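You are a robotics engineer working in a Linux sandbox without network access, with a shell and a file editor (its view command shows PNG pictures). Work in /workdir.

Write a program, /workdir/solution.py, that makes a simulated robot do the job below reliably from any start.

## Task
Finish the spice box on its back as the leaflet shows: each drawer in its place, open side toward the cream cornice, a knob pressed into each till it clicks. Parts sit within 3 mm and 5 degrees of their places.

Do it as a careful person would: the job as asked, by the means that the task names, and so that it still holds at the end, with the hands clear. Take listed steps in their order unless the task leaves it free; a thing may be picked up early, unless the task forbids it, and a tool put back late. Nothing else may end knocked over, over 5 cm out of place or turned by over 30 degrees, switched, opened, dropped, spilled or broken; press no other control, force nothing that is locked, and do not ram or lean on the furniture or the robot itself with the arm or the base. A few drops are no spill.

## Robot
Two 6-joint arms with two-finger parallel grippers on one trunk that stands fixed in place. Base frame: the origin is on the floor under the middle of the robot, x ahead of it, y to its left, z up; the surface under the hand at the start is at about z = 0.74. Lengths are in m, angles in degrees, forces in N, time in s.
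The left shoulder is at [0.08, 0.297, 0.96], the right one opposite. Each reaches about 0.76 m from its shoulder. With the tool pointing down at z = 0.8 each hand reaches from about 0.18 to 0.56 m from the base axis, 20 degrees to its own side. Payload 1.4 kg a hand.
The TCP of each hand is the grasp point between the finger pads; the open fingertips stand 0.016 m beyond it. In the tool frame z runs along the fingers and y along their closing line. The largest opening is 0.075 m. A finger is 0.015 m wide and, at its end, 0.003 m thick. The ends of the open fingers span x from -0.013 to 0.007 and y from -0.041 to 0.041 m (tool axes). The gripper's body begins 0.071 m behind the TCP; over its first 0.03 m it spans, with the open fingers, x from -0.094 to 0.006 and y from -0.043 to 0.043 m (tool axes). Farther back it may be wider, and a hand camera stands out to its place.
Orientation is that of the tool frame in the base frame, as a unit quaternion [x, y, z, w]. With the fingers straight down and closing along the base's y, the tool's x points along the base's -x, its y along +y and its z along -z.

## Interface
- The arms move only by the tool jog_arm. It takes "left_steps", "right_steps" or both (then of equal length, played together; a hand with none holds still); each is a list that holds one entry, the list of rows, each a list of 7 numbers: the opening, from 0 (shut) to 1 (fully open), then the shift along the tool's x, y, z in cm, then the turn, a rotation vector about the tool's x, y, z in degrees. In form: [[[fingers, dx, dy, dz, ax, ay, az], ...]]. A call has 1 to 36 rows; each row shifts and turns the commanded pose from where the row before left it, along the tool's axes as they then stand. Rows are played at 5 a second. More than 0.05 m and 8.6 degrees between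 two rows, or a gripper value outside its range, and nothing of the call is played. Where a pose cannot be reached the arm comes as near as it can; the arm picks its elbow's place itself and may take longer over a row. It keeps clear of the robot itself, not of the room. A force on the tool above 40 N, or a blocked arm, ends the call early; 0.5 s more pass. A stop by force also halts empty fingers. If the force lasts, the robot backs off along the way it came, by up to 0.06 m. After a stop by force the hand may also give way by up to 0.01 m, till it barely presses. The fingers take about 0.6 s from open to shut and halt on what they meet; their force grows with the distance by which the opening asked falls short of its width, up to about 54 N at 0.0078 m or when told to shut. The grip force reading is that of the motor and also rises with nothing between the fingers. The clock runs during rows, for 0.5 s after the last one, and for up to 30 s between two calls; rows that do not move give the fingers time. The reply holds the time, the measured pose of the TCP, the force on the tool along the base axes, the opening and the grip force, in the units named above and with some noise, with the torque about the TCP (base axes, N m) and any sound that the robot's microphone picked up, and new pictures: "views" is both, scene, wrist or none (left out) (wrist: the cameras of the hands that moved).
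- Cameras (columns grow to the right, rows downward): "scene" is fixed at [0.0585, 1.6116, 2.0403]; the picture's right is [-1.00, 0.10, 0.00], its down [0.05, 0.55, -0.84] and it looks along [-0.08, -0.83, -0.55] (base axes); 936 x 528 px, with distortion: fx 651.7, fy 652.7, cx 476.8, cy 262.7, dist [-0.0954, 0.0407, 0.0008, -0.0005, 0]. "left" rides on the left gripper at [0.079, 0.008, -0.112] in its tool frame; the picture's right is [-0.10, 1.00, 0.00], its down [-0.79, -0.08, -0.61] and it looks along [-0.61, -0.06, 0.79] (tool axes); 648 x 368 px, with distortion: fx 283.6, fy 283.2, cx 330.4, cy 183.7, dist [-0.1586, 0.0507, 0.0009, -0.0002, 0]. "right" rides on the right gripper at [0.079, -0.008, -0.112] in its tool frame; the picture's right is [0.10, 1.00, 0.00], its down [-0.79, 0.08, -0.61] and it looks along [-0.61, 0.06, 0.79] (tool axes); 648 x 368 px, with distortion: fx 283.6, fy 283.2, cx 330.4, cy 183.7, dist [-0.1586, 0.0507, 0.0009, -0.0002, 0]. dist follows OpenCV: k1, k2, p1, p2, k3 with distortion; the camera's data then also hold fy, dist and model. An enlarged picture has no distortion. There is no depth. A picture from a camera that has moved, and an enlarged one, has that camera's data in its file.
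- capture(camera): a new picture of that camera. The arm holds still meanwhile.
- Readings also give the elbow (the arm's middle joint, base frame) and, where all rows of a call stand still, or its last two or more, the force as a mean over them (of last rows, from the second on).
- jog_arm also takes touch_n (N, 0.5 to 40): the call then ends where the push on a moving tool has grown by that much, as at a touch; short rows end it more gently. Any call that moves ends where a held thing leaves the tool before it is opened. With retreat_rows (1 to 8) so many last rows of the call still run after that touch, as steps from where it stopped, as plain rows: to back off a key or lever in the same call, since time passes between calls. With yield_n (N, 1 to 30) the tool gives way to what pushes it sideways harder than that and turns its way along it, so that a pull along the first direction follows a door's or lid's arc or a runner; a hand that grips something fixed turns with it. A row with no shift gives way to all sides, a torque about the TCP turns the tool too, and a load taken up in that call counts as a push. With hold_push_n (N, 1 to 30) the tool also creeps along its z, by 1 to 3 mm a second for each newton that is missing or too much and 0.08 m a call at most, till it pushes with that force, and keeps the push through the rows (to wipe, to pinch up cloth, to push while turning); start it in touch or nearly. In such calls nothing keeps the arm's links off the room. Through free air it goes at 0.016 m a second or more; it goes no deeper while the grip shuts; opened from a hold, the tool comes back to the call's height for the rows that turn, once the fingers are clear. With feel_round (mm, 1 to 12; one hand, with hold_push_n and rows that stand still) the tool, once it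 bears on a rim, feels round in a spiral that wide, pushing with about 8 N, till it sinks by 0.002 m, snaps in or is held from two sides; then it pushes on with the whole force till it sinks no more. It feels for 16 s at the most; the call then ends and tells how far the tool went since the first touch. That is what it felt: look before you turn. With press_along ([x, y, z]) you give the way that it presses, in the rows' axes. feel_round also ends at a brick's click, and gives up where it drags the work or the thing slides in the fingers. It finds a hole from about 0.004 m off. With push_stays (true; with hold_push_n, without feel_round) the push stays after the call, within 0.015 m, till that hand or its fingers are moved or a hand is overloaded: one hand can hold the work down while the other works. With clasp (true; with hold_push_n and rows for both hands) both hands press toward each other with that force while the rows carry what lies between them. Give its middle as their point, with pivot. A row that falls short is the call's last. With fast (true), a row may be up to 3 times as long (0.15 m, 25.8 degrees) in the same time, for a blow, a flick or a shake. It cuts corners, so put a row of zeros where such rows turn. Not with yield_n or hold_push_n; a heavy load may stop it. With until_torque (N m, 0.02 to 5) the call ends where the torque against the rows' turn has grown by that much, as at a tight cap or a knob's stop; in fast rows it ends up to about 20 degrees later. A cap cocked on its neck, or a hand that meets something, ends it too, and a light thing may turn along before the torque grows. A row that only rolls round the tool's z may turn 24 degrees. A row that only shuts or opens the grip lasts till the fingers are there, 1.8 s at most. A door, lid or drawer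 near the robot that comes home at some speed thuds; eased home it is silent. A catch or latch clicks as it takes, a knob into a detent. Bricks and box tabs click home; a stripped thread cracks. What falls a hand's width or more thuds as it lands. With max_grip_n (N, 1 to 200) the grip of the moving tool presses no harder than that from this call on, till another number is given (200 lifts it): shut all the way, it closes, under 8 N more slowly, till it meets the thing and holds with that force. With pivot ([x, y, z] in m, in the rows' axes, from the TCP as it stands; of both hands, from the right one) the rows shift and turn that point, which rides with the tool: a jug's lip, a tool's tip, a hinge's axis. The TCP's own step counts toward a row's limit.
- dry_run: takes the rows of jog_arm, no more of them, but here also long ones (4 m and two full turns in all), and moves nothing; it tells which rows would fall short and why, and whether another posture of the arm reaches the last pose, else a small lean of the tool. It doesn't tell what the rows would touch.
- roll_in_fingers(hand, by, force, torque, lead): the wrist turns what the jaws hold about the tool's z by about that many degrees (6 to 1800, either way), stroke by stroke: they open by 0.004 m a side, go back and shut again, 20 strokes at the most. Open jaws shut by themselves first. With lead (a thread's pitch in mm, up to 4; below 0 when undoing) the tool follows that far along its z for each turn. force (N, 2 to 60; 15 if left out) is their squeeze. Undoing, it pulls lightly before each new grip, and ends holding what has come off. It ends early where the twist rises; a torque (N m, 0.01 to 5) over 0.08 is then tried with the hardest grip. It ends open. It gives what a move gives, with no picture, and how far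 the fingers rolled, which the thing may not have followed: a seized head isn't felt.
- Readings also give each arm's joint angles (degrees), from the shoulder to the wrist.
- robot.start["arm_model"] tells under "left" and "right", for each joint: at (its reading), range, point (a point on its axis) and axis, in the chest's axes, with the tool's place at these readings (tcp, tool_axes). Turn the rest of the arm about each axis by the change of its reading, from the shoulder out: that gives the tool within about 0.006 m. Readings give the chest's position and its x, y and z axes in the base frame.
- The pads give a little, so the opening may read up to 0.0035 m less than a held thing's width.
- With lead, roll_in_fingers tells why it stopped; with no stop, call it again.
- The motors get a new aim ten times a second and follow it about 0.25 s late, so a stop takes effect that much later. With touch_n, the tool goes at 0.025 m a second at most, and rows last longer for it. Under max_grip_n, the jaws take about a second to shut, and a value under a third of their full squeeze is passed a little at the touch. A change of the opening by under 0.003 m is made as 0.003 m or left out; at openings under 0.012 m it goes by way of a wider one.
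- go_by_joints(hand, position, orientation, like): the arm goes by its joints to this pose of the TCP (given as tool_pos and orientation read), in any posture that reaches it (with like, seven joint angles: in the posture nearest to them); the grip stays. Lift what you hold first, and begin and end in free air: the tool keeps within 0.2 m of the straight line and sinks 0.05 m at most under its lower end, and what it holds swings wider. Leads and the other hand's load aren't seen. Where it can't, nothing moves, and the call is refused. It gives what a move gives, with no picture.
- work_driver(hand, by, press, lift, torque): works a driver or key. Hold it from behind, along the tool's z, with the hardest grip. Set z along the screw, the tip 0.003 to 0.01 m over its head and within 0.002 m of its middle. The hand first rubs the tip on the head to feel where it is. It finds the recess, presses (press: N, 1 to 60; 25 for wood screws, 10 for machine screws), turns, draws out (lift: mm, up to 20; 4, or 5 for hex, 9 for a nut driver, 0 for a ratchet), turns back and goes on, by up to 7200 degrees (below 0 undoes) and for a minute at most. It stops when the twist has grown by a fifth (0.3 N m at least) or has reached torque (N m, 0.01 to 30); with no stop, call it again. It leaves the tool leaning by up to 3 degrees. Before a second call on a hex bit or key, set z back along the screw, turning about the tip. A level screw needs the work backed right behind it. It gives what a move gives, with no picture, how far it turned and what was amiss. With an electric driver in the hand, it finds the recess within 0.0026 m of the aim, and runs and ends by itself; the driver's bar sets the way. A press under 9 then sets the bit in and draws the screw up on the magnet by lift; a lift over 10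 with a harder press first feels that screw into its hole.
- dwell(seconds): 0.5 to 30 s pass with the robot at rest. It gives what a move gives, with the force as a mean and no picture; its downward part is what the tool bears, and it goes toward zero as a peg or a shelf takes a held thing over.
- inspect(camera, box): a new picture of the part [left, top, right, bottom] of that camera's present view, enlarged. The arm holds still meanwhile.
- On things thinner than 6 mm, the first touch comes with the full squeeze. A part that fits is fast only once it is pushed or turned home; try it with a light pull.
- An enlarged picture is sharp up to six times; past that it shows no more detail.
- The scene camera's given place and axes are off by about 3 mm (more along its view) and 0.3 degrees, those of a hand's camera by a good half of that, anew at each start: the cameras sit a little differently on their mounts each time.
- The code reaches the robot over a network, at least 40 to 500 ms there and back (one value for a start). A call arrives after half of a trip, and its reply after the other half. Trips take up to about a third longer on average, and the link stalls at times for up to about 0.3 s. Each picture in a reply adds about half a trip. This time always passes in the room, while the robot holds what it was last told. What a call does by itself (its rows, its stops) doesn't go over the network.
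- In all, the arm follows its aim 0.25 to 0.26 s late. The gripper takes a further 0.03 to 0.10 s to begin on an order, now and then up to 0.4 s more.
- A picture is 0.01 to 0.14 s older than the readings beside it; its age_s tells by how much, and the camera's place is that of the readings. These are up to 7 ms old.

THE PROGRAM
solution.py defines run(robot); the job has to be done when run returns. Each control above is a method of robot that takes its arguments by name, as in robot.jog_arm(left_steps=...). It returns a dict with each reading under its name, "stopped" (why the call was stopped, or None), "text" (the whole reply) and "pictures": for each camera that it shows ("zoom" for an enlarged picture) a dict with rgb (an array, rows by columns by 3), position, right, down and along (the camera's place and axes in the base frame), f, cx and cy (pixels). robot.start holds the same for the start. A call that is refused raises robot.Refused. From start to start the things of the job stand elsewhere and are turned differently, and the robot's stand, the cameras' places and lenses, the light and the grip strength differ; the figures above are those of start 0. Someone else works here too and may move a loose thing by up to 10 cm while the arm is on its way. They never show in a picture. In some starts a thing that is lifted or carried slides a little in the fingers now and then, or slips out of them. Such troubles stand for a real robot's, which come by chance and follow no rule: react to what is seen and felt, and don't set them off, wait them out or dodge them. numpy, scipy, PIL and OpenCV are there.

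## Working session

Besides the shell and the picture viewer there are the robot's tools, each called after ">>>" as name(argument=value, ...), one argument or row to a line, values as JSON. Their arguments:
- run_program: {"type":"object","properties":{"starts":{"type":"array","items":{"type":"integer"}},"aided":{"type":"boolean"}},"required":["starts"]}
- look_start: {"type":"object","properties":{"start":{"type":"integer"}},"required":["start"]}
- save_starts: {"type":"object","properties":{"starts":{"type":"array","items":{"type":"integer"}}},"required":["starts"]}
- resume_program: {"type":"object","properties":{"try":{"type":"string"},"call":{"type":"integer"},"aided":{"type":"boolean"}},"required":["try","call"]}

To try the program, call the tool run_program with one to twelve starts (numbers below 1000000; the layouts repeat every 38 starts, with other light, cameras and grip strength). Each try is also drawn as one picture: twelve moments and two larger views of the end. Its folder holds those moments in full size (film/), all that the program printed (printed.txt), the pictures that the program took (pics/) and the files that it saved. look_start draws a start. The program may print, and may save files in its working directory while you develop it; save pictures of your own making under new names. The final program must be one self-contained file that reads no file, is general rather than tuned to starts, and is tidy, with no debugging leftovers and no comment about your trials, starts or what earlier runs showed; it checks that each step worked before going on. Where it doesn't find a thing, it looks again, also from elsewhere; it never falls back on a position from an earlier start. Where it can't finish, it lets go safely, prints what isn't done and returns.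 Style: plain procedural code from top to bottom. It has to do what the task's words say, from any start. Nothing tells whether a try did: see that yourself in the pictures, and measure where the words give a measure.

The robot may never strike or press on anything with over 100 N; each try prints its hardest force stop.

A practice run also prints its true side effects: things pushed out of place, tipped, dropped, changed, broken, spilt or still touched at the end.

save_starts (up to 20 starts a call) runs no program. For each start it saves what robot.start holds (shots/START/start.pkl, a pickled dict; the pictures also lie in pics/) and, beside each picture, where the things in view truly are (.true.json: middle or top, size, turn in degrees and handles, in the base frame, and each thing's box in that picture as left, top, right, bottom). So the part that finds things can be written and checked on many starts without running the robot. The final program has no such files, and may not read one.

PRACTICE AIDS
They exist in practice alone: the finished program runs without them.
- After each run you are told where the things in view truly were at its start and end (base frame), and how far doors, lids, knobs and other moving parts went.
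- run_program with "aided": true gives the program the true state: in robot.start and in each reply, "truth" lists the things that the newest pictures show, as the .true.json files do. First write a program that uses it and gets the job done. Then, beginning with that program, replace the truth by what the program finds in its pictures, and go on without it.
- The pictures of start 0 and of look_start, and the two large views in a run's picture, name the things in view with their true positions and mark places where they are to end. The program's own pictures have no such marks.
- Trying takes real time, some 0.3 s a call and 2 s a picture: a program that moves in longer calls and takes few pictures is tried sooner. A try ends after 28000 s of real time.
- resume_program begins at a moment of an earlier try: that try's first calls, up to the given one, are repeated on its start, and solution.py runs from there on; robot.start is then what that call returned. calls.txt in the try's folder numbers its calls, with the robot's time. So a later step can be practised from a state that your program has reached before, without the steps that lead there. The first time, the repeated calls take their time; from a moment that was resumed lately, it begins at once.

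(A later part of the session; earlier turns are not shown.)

```bash
cd /workdir/src; wc -l *.py; cat p1_base.py
```

```text
    43 dbg.py
   507 p1_base.py
   360 p2_vision.py
   418 p3_things.py
   213 p4_plan.py
   718 p5_work.py
    29 p6_run.py
    26 t_feel.py
    33 t_ilc.py
    86 t_knob.py
    26 t_meas.py
    24 t_probe.py
    16 t_res.py
    14 t_run.py
    20 t_step.py
    30 t_survey.py
    42 t_tilt.py
  2605 total
"""Finish the spice box: seven drawers into their cells, then a knob pressed into each.

Places are kept in the box's frame: the origin is the middle of its face, x points to the cornice and z up.
Each arm first learns its own errors from pictures of the box; all else is then measured with the hand cameras.
"""
import functools
import itertools
from types import SimpleNamespace

import cv2
import numpy as np
from scipy.spatial.transform import Rotation

MM, DEG = 0.001, np.pi / 180
UP = np.array([0.0, 0.0, 1.0])
TIME_LIMIT = 4500
TIME_LIMIT = 2800  #dbg

# The work: sizes of the parts, and the cell that the leaflet gives to each drawer.
FACE_HEIGHT, BOARD, TABLE = 0.825, -76 * MM, -85 * MM
CELLS = {"blue": (27.5, 82.5), "teal": (27.5, 27.5), "green": (27.5, -27.5), "yellow": (27.5, -82.5),
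         "purple": (-27.5, 73.33), "orange": (-27.5, 0.0), "cream": (-27.5, -73.33)}
CARCASS = np.array([(-61, -116, -76), (61, 116, 0)]) * MM
CORNICE = np.array([(61, -124, -76), (70, 124, 8)]) * MM
CREST = np.array([(70, -110, -76), (101, 110, -55)]) * MM
FEET = np.array([(-74, -112, -76), (-61, 112, -4)]) * MM
RACK = np.array([(-160, -170, -76), (-130, 170, -64)]) * MM
PLANK = np.array([(-195, -400, -85), (135, 400, -76)]) * MM
KNOB_SEAT, KNOB_LEAN, PEG_END, DRAWER_FOOT = 14.5 * MM, 76 * DEG, -24.5 * MM * UP, -70 * MM * UP
AREA = np.array([(-230, -540), (220, 540)]) * MM

# The arms: joint ranges, the wrist's place in the tool frame, and how far each joint trails and jumps.
SHOULDERS = {"left": (0.06, 0.3, 0.96), "right": (0.06, -0.3, 0.96)}
BEAM = np.array([(-0.2, -0.435, 0.795), (0.16, 0.435, 0.86)])
WRIST = np.array([-44.0, 0.0, -166.2]) * MM
LOWEST = np.array([-148, -88, 2, -88, -88, -118]) * DEG
HIGHEST = np.array([148, 118, 175, 88, 88, 118]) * DEG
TRAIL = np.array([0.42, 1.6, 1.0, 1.35, 1.2, 1.0]) * DEG
USUAL_TRAILS = np.array([(-0.35, -0.1, -0.3, -1.3, -1.1, -1.0), (0.35, 0.5, -0.2, 1.3, 1.1, 1.0)]) * DEG
TRAILS_PER_LOAD = np.array([(0, -0.2, -0.18, -0.3, 0, 0), (0, 0.09, 0.19, 0, 0, 0)]) * DEG
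JUMP = np.array([0.35, 0.55, 0.6, 0.5, 0.45, 0.35]) * DEG
STIFFNESS = np.array([80.0, 80, 80, 10, 10, 10])
# Under a light pull a joint gives by these shares of it: at once, and over five seconds.
FLEX, CREEP = np.array([0.4, 0.05, 0.12, 0.12, 0.04, 0.08]), np.array([0.35, 0.04, 0.1, 0.04, 0.01, 0.02])
EASE = 0.55 * TRAIL * (FLEX + CREEP)
NUDGES = np.vstack([np.zeros(6), np.eye(6) * 1e-5])
ROW_UNITS = np.r_[[DEG] * 3, [10 * MM] * 3]
FULL_OPENING, PAD, FINGERTIP = 75 * MM, np.array([-2.5, 0, 9.5]) * MM, np.array([-2.5, 0, 16]) * MM

# An arm's errors: joint offsets, sag per N m, gear play, the stand's place and the camera's seat.
OFFSET, SAG, PLAY, STAND, SEAT = (slice(k, k + 6) for k in range(0, 30, 6))
ERROR_UNITS = np.r_[[DEG] * 21, [MM] * 3, [DEG] * 3, [MM] * 3]
USUAL_ERRORS = ERROR_UNITS * np.r_[[0] * 6, 0, 0.055, 0.02, 0.35, 0.55, 0, -0.14, -0.05, -0.02, -0.08, -0.13, -0.1,
                                   0, -0.9, 0, 0, 0, 0, [0] * 6]
ERROR_SPREAD = ERROR_UNITS * np.r_[0.5, 0.4, 0.6, 4, 1.5, 2.5, 0.01, 0.02, 0.03, 0.15, 0.2, 0.01, [0.03] * 6,
                                   0.2, 0.3, 1, 40, 40, 10, 0.17, 0.17, 0.17, 1.7, 1.7, 3]
VIEW_SCATTER = np.diag(np.r_[[0.1 * DEG] * 3, [0.4 * MM] * 3] ** 2)


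# ---------------------------------------------------------------- poses

def pose(rotation, position):
    shape = np.broadcast_shapes(np.shape(rotation)[:-2], np.shape(position)[:-1])
    out = np.zeros(shape + (4, 4))
    out[..., :3, :3], out[..., :3, 3], out[..., 3, 3] = rotation, position, 1
    return out


def shift(position):
    return pose(np.eye(3), position)


def turn(axis, angle):
    vector = np.multiply.outer(angle, np.eye(3)["xyz".index(axis)])
    return twist(np.concatenate([vector, 0 * vector], -1))


def twist(motion):
    """The pose for a rotation vector followed by a position."""
    motion = np.asarray(motion, float)
    rotation = Rotation.from_rotvec(motion[..., :3].reshape(-1, 3)).as_matrix()
    return pose(rotation.reshape(motion.shape[:-1] + (3, 3)), motion[..., 3:])


def untwist(frame):
    vector = Rotation.from_matrix(frame[..., :3, :3].reshape(-1, 3, 3)).as_rotvec()
    return np.concatenate([vector.reshape(frame.shape[:-2] + (3,)), frame[..., :3, 3]], -1)


def inverse(frame):
    back = np.swapaxes(frame[..., :3, :3], -1, -2)
    return pose(back, -(back @ frame[..., :3, 3:])[..., 0])


def carried(frame, points):
    """Points of a frame (or of each of several frames) in the outer frame."""
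    origin = frame[..., :3, 3] if np.ndim(points) == 1 else frame[..., None, :3, 3]
    return points @ np.swapaxes(frame[..., :3, :3], -1, -2) + origin


def length(vectors):
    return np.linalg.norm(vectors, axis=-1)


def unit(vectors):
    return vectors / np.maximum(length(vectors), 1e-12)[..., None]


def corners(block):
    return np.array(list(itertools.product(*np.transpose(block))))


def grown(block, margin):
    return block + np.array([[-margin], [margin]])


def lattice(low, high, step):
    axes = [np.linspace(a, b, int(np.ceil((b - a) / step)) + 1) for a, b in zip(low, high)]
    return np.stack(np.meshgrid(*axes, indexing="ij"), -1).reshape(-1, len(axes))


def crossed(points, eye, block):
    """Whether a block lies between the points and the eye."""
    way = np.where(abs(eye - points) < 1e-9, 1e-9, eye - points)
    low, high = (block[0] + 0.3 * MM - points) / way, (block[1] - 0.3 * MM - points) / way
    enter, leave = np.minimum(low, high).max(-1), np.maximum(low, high).min(-1)
    return (leave > np.maximum(enter, 0)) & (enter < 1)


# ---------------------------------------------------------------- the arm's geometry and its errors

def forward(joints):
    """The tool's pose, seen from the shoulder."""
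    swing, upper, elbow, wrist, side, roll = (joints[..., k, None] for k in range(6))
    outward = np.concatenate([np.cos(swing), np.sin(swing), 0 * swing], -1)
    pitch = upper + elbow + wrist
    links = [np.sin(a) * outward + np.cos(a) * UP
             for a in (upper, upper + elbow - 13.76 * DEG, pitch, pitch + np.pi / 2)]
    centre = 0.02 * outward + 0.264 * links[0] + 0.2522 * links[1] + 0.074 * links[2]
    z = np.cos(side) * links[2] + np.sin(side) * np.cross(UP, outward)
    x = np.cos(roll) * links[3] + np.sin(roll) * np.cross(z, links[3])
    rotation = np.stack([x, np.cross(z, x), z], -1)
    return pose(rotation, centre - rotation @ WRIST)


def backward(tool):
    """The joints for a pose seen from the shoulder, and how far the elbow is from being stretched."""
    centre, x, z = carried(tool, WRIST), tool[..., :3, 0], tool[..., :3, 2]
    swing = np.arctan2(centre[..., 1], centre[..., 0])
    cos, sin = np.cos(swing), np.sin(swing)
    pitch = np.arctan2(z[..., 0] * cos + z[..., 1] * sin, z[..., 2]) % (2 * np.pi)
    side = np.arcsin(np.clip(z[..., 1] * cos - z[..., 0] * sin, -1, 1))
    unrolled = np.stack([np.cos(pitch) * cos, np.cos(pitch) * sin, -np.sin(pitch)], -1)
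    roll = np.arctan2((x * np.cross(z, unrolled)).sum(-1), (x * unrolled).sum(-1))
    out = length(centre[..., :2]) - 0.02 - 0.074 * np.sin(pitch)
    high = centre[..., 2] - 0.074 * np.cos(pitch)
    bend = np.arccos(np.clip((out ** 2 + high ** 2 - 0.264 ** 2 - 0.2522 ** 2) / (2 * 0.264 * 0.2522), -1, 1))
    upper = np.arctan2(out, high) - np.arctan2(0.2522 * np.sin(bend), 0.264 + 0.2522 * np.cos(bend))
    elbow = bend + 13.76 * DEG
    return np.stack([swing, upper, elbow, pitch - upper - elbow, side, roll], -1), bend


def gravity(joints):
    """The torque of the arm's weight on each joint."""
    upper, elbow, wrist, side = (joints[..., k] for k in range(1, 5))
    pitch = upper + elbow + wrist
    on_wrist = np.sin(pitch) * (1.0 + 0.52 * np.cos(side))
    on_elbow = on_wrist + 5.2 * np.sin(upper + elbow - 13.76 * DEG)
    return np.stack([0 * side, on_elbow + 8.3 * np.sin(upper), on_elbow, on_wrist,
                     0.52 * np.sin(side) * np.cos(pitch), 0 * side], -1)


def deflection(errors, joints, way):
    """How far the links stand from where the motors read."""
    return errors[OFFSET] + errors[SAG] * gravity(joints) + errors[PLAY] * way


def tool_at(arm, joints, way=0, errors=None):
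    errors = arm.errors if errors is None else errors
    return arm.root @ twist(errors[STAND]) @ forward(joints + deflection(errors, joints, way))


def tool_now(arm):
    return tool_at(arm, arm.joints, arm.way)


def camera_at(arm, joints, way=0, errors=None):
    errors = arm.errors if errors is None else errors
    return tool_at(arm, joints, way, errors) @ arm.mount @ twist(errors[SEAT])


def joints_for(arm, tool):
    """The readings that put the true tool at a pose, and the room left to the nearest joint's end."""
    links, bend = backward(inverse(arm.root @ twist(arm.errors[STAND])) @ tool)
    joints = links - deflection(arm.errors, links - deflection(arm.errors, links, 0), 0)
    return joints, np.minimum(np.minimum(joints - LOWEST, HIGHEST - joints).min(-1), bend - 8 * DEG)


def error_slopes(arm, joints, way):
    """How the camera's pose changes with each of the arm's errors."""
    back = inverse(camera_at(arm, joints, way))
    return np.stack([untwist(camera_at(arm, joints, way, arm.errors + step) @ back) / 1e-6
                     for step in np.eye(30) * 1e-6], -1)


def camera_doubt(arm, joints, way=0):
    slopes = error_slopes(arm, joints, way)
    return slopes @ arm.doubt @ np.swapaxes(slopes, -1, -2) + VIEW_SCATTER


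def calibrate(arm):
    """Fit the arm's errors to all its sights of the box."""
    joints, way, seen, weight = (np.array(column) for column in zip(*arm.sights))
    for _ in range(4):
        miss = untwist(seen @ inverse(camera_at(arm, joints, way)))
        slopes = error_slopes(arm, joints, way)
        trust = weight / (1 + np.einsum("ni,nij,nj->n", miss, weight, miss) / 30)[:, None, None]
        pull = np.swapaxes(slopes, 1, 2) @ trust
        arm.doubt = np.linalg.inv((pull @ slopes).sum(0) + np.diag(ERROR_SPREAD ** -2))
        arm.errors = arm.errors + arm.doubt @ ((pull @ miss[..., None]).sum(0)[:, 0]
                                               + (USUAL_ERRORS - arm.errors) / ERROR_SPREAD ** 2)


# ---------------------------------------------------------------- the hand's shape and what is in its way

def hand_parts(opening):
    """Convex parts of the gripper in the tool frame: fingertips, finger roots, their slides and the body."""
    tip = [(3, 16, 3), (-8, 16, 3), (6, 6, 4), (-14, 8, 4), (8, -10, 7), (-25, -10, 7)]
    root = [(8, -10, 7), (-25, -10, 7), (11, -44, 22), (-46, -44, 22)]
    slide = [(11, -44, 22), (-94, -52, 22), (13, -75, 24), (-94, -75, 24)]
    parts = [np.array([(x * MM, side * (opening / 2 + outer * thick * MM), z * MM) for x, z, thick in shape
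                       for outer in (0, 1)]) for shape in (tip, root, slide) for side in (1, -1)]
    return parts + [corners(np.array([(-94, -43, -90), (10, 43, -66)]) * MM)]


@functools.cache
def hand_points(opening):
    """Points on the hand's surface: those of the fingertips, and those of all the rest."""
    parts = hand_parts(opening)
    spans = [np.linspace(a, b, count) for part, count in zip(parts, (3, 3, 3, 3, 6, 6, 6))
             for a, b in itertools.combinations(part, 2)]
    points = np.vstack(spans)
    points = points[np.unique(np.round(points / (5 * MM)), axis=0, return_index=True)[1]]
    points = points[(points[:, 2] > -67 * MM) | (points[:, 0] > 9 * MM) | (abs(points[:, 1]) > 42 * MM)]
    ring = np.array([(np.cos(a), np.sin(a), 0) for a in np.arange(8) * np.pi / 4])
    camera = np.array([(x, y, z) for x, z in ((90, -96), (104, -112), (88, -126), (74, -108)) for y in (-19, 0, 19)])
    rest = [points[points[:, 2] < -11 * MM], camera * MM, np.linspace((10, 0, -108), (70, 0, -108), 4) * MM,
            WRIST + 55 * MM * ring, WRIST + 32 * MM * ring + 50 * MM * UP]
    return points[points[:, 2] >= -11 * MM], np.vstack(rest)


def map_cells(points):
    return (np.clip((points[..., 0] + 0.7) / (2 * MM) + 0.5, 0, 599).astype(np.int32),
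            np.clip((points[..., 1] + 0.9) / (2 * MM) + 0.5, 0, 899).astype(np.int32))


def raise_map(heights, points, top=None):
    """Raise the map to a solid's top all over its footprint."""
    patch = np.zeros(heights.shape, np.uint8)
    cv2.fillConvexPoly(patch, cv2.convexHull(np.column_stack(map_cells(points)[::-1])), 1)
    np.maximum(heights, points[:, 2].max() if top is None else top, out=heights, where=patch > 0)


def map_room(job, without=None):
    """Map the height of all that a hand could meet, grown sideways by 0, 2, 6 and 12 mm."""
    heights = np.full((600, 900), TABLE, np.float32)
    body = np.array([grown(BEAM, -25 * MM), [(-0.2, -0.07, 0), (0.05, 0.07, 2)], [(0, 0.24, 0), (0.12, 0.36, 1.0)],
                     [(0, -0.36, 0), (0.12, -0.24, 1.0)]])
    box = CARCASS, CORNICE, CREST, FEET
    for frame, blocks in ((np.eye(4), box), (job.board, (PLANK, RACK)), (job.arms[0].body, body)):
        for block in blocks:
            raise_map(heights, carried(frame, corners(block)))
    x, y = np.meshgrid(np.arange(600) * 2 * MM - 0.7, np.arange(900) * 2 * MM - 0.9, indexing="ij")
    x, y, _ = carried(inverse(job.leaflet), np.dstack([x, y, 0 * x])).transpose(2, 0, 1)
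    sheet = (abs(y) < (0.22 if job.surveyed else 0.35)) & (x < 0.25)
    np.maximum(heights, TABLE + np.minimum(2 * (x + 5 * MM), 0.275), out=heights, where=sheet)
    if not job.surveyed:
        raise_map(heights, np.c_[corners(AREA), np.zeros(4)])
    for thing in job.drawers + job.knobs:
        if thing is not without and thing.pose is not None:
            for part in thing.shape.solids:
                raise_map(heights, carried(thing.pose, part))
    job.heights = {margin: cv2.dilate(heights, cv2.getStructuringElement(cv2.MORPH_ELLIPSE, (margin + 1,) * 2))
                   for margin in (0, 2, 6, 12)}


def beside_beam(arm, joints):
    """The tool's poses in the robot's base frame: the true ones, and those by which the robot guards itself."""
    return np.array([inverse(arm.body) @ tool_at(arm, joints), shift(arm.shoulder) @ forward(joints)])


def beam_room(arm, joints, points):
    """For each posture, how far some points of the hand stay from the beam of the robot's stand."""
    frames, room = beside_beam(arm, joints).astype(np.float32), np.full(len(joints), 0.1)
    near = np.nonzero((frames[1, :, 0, 3] < 0.42) & (frames[1, :, 2, 3] < 0.97))[0]
    for part in np.array_split(near, len(near) // 1500 + 1):
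        placed = carried(frames[:, part], points.astype(np.float32))
        room[part] = length(placed - np.clip(placed, *BEAM.astype(np.float32))).min((0, 2))
    return room


def raised(arm, tools, height, tips):
    """Poses some height above others, and so far out from the beam that the fingertips can pass it."""
    placed = carried(beside_beam(arm, joints_for(arm, tools)[0]), tips)
    beneath = (placed[..., 2] < BEAM[1, 2]) & (abs(placed[..., 1]) < BEAM[1, 1] + 15 * MM)
    out = np.clip(beneath * (BEAM[1, 0] + 10 * MM - placed[..., 0]), 0, 25 * MM).max((0, -1))
    return shift(np.multiply.outer(height, UP) + np.multiply.outer(out, arm.body[:3, 0])) @ tools


def headroom(heights, frames, points):
    """For each frame, how far the lowest of its points stands over the map."""
    out = np.empty(len(frames))
    for k in range(0, len(frames), 4000):
        placed = carried(frames[k:k + 4000].astype(np.float32), points.astype(np.float32))
        out[k:k + 4000] = (placed[..., 2] - heights[map_cells(placed)]).min(-1)
    return out


# ---------------------------------------------------------------- moving an arm

def new_arm(name, start):
    arm = SimpleNamespace(name=name, shoulder=np.array(SHOULDERS[name]), errors=USUAL_ERRORS.copy(),
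                          doubt=np.diag(ERROR_SPREAD ** 2), sights=[], way=np.zeros(6), joints=None,
                          trails=USUAL_TRAILS.copy(), grip=1.0, load=np.zeros((0, 3)), snaps=0)
    read(arm, start)
    side = 1 if name == "right" else -1
    arm.mount = pose(Rotation.from_matrix([[0.0975 * side, -0.7871, -0.6091], [0.9952, 0.0771 * side, 0.0597 * side],
                                           [0, -0.612, 0.7909]]).as_matrix(), (0.079, -0.00775 * side, -0.11235))
    arm.root = shift(arm.shoulder - (0.44, -0.06, FACE_HEIGHT))
    arm.lens_bias = start["pictures"][name]["position"] - arm.shoulder - (forward(arm.joints) @ arm.mount)[:3, 3]
    arm.aim = arm.joints.copy()
    return arm


def read(arm, reply):
    """Take the joints from the tool's reading and the dials together, and follow the play in their gears."""
    rotation = Rotation.from_quat(reply[arm.name + "_orientation"]).as_matrix()
    told = pose(rotation, np.array(reply[arm.name + "_tool_pos"]) - arm.shoulder)
    side = 1 if arm.name == "right" else -1
    dials = np.array(reply[arm.name + "_joint angles"])[[0, 1, 3, 4, 5, 6]] - (0, 0, 0, 0, 90, 0)
    dials = dials * (side, 1, 1, 1, -side, side) * DEG
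    misses = untwist(inverse(told) @ forward(dials + NUDGES)) * (1, 1, 1, 15, 15, 15)
    slopes = (misses[1:] - misses[0]) / 1e-5
    joints = dials - np.linalg.solve(slopes @ slopes.T + np.eye(6), slopes @ misses[0])
    if arm.joints is not None:
        arm.way = np.clip(arm.way + (joints - arm.joints) / (0.15 * DEG), -1, 1)
    arm.joints, arm.opening, arm.time = joints, reply[arm.name + "_gripper_width"], reply["time"]
    arm.snaps += any(sound in line for line in reply["text"].splitlines() if line.startswith("heard")
                     for sound in ("snap", "click"))
    arm.force, arm.text = np.array(reply[arm.name + "_ft_force"]), reply["text"]  #dbg


def overdue(job):
    return max(arm.time for arm in job.arms) > TIME_LIMIT


def regain_aim(job, arm):
    """Make the commanded pose known again by sending the arm to where it is."""
    here = forward(np.clip(arm.joints, LOWEST + DEG, HIGHEST - DEG))
    try:
        read(arm, job.robot.go_by_joints(hand=arm.name, position=(here[:3, 3] + arm.shoulder).tolist(),
                                         orientation=Rotation.from_matrix(here[:3, :3]).as_quat().tolist()))
    except job.robot.Refused:
        log("regain refused")  #dbg
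    arm.aim = backward(here)[0]


def play(job, arm, aims, grip=None, still=1, pace=1.0):
    """Send the joints' aim through some postures. Tells whether all rows were played."""
    arm.grip = arm.grip if grip is None else float(np.clip(grip, 0, 1))
    path = [arm.aim]
    for aim in np.clip(np.reshape(aims, (-1, 6)), LOWEST + 0.3 * DEG, HIGHEST - 0.3 * DEG):
        frames = forward(np.linspace(path[-1], aim, 21))
        steps = untwist(inverse(frames[:-1]) @ frames[1:])
        count = 20 * max(length(steps[:, 3:]).max() / (40 * MM), length(steps[:, :3]).max() / (7.5 * DEG)) / pace
        path += list(np.linspace(path[-1], aim, max(int(np.ceil(count)), 1) + 1)[1:])
    commanded, rows = forward(arm.aim), []
    for frame in forward(np.array(path))[1:]:
        step = np.round(untwist(inverse(commanded) @ frame) / ROW_UNITS, 2)
        commanded = commanded @ twist(step * ROW_UNITS)
        rows.append([arm.grip, *np.roll(step, 3).tolist()])
    rows += [[arm.grip] + [0.0] * 6] * still
    for k in range(0, len(rows), 36):
        try:
            reply = job.robot.jog_arm(**{arm.name + "_steps": [rows[k:k + 36]]})
        except job.robot.Refused:
            log("  REFUSED", rows[k:k + 36])  #dbg
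            regain_aim(job, arm)
            return False
        read(arm, reply)
        trace(job, arm, reply)  #dbg
        if reply["stopped"] or "out of reach" in reply["text"]:
            arm.halted = carried(tool_now(arm), PAD)
            regain_aim(job, arm)
            return False
    arm.aim = backward(commanded)[0]
    return True


def trail(arm, joints, way):
    """How far each joint trails its aim when it moves one way."""
    trails = arm.trails + TRAILS_PER_LOAD * gravity(joints)
    return np.where(way > 0, trails[1], trails[0])


def bearing(arm, tip, force):
    """How far the joints' aims must lead for a point of the tool to push with a force."""
    points = carried(tool_at(arm, arm.joints + NUDGES), tip)
    return (points[1:] - points[0]) @ force / 1e-5 / STIFFNESS


def follow(job, arm, postures, pace=1.0, push=None, still=1):
    """Bring the joints through some postures, each aim leading by what its joint trails and by a push."""
    aims, last = [], arm.joints
    for posture in np.reshape(postures, (-1, 6)):
        lead = trail(arm, posture, posture - last) * (abs(posture - last) > 0.02 * DEG)
        aims += [last + lead] * (len(aims) == 0) + [posture + lead]
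        before, last = last, posture
    if push is not None:
        return play(job, arm, aims + push, pace=pace, still=still)
    done = play(job, arm, aims, pace=pace, still=still)
    surprise = arm.aim - arm.joints - lead
    if done: DBG.trails.append((arm.name, arm.joints, last - before, arm.aim - arm.joints, pace, len(arm.load)))  #dbg
    telling = done & ((np.arange(6) > 0) | (pace < 0.5))
    arm.trails += 0.22 * np.clip(surprise, -TRAIL, TRAIL) * telling * [last - before < -DEG, last - before > DEG]
    return done


def settle(job, arm, goal, tip, within, lean, gap=0.0, tries=12):
    """Bring a point of the tool to its place in a goal pose, or a gap above it on the shoulder's arc through it.

    A joint that has far to go is made to jump; the others creep under a pull too light to break them loose.
    Gives the miss that is left, as a multiple of the one allowed.
    """
    weights = 1 / np.r_[[lean] * 3, within, within, 0.6 * gap or within]
    pull, stuck = np.zeros(6), np.zeros(6)
    for attempt in range(tries + 1):
        frames = tool_at(arm, arm.joints + NUDGES, arm.way)
        frames = np.concatenate([frames, goal[None]])
        changes = np.c_[untwist(frames[1:] @ inverse(frames[0]))[:, :3],
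                        carried(frames[1:], tip) - carried(frames[0], tip)]
        if gap:
            changes[:, :5] -= np.outer(changes[:, 5] / changes[1, 5], changes[1, :5])
            changes[6, 5] += gap
        slopes, miss = (changes[:6] * weights).T / 1e-5, changes[6] * weights
        off = max(length(miss[:3]), length(miss[3:5]), abs(miss[5]))
        if off < 1 or attempt == tries:
            log("  settle", attempt, changes[6] / np.r_[[DEG] * 3, [MM] * 3])  #dbg
            return off
        step = np.linalg.solve(slopes.T @ slopes + np.diag(0.02 / EASE ** 2), slopes.T @ miss)
        way = np.sign(step)
        step -= arm.errors[PLAY] * (way - arm.way) * (abs(step) > 0.03 * DEG)
        lead, jumping, before = trail(arm, arm.joints, way), abs(step) > 0.65 * JUMP, arm.joints
        pull = np.clip((step + FLEX * pull) / (FLEX + CREEP), -0.55 * TRAIL, 0.55 * TRAIL) * ~jumping.any()
        stuck *= jumping & (way == np.sign(stuck))
        if not play(job, arm, before + pull + (step + lead + stuck) * jumping, still=1 if jumping.any() else 24):
            break
        if DBG.verbose: log("     ", changes[6] / np.r_[[DEG] * 3, [MM] * 3], step / DEG, jumping * 1, (arm.joints - before) / DEG)  #dbg
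        stuck = np.where(abs(arm.joints - before) < 0.4 * JUMP, stuck + 0.6 * JUMP * way, 0)
    return np.inf


def moving_parts(arm):
    tips, rest = hand_points(round(max(arm.opening, arm.grip * FULL_OPENING), 3))
    return np.vstack([tips, arm.load]), rest


def free_room(job, arm, joints, points):
    """For each posture, how far some points of the hand stay from everything."""
    return np.minimum(headroom(job.heights[12], tool_at(arm, joints), points), beam_room(arm, joints, points))


def travel(job, arm, goal):
    """Go to a posture through free air, straight or by way of higher postures."""
    points = np.vstack(moving_parts(arm))
    for _ in range(2):
        lifts = np.array([(0, 0, 0, 0, 0, 0)] + [(0, -a, -b, c, 0, 0) for a, b, c in
                         ((5, 0, 0), (10, 0, 0), (18, 0, 0), (30, 0, 0), (5, 8, 4), (10, 16, 8), (16, 26, 12))]) * DEG
        ends = np.array([arm.joints, goal])
        vias = [(np.linspace(*ends, 4)[1:3] + lift) for lift in lifts]
        vias += [ends + (a, b) for a in lifts for b in lifts]
        routes = np.array([[ends[0], *np.clip(via, LOWEST + 3 * DEG, HIGHEST - 3 * DEG), ends[1]] for via in vias])
        samples = np.concatenate([np.linspace(routes[:, k], routes[:, k + 1], count, axis=1)
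                                  for k, count in enumerate((10, 24, 10))], 1)
        frames = tool_at(arm, samples)
        room = free_room(job, arm, samples.reshape(-1, 6), points).reshape(len(routes), -1)
        gone = np.cumsum(length(np.diff(frames[..., :3, 3], axis=1, prepend=frames[:, :1, :3, 3])), 1)
        wanted = np.minimum(room[:, :1] + 0.4 * gone, room[:, -1:] + 0.4 * (gone[:, -1:] - gone))
        lack = np.maximum(np.minimum(wanted, 35 * MM) - room, 0).max(1)
        best = (gone[:, -1] + 30 * lack).argmin()
        if lack[best] > 10 * MM: log("  tight route", lack[best], room[best].min())  #dbg
        if follow(job, arm, routes[best, 1:], still=2):
            return True
    return False


def park(job, arm):
    side = np.sign(arm.shoulder[1])
    if abs(arm.joints[0] - side * 45 * DEG) > 5 * DEG or tool_now(arm)[2, 3] < 0.17:
        travel(job, arm, np.array([side * 45, 0, 88, 72, 0, 0]) * DEG)


def use(job, arm):
    """Clear the table's air for one arm."""
    if job.active not in (None, arm):
        park(job, job.active)
    job.active = arm
```

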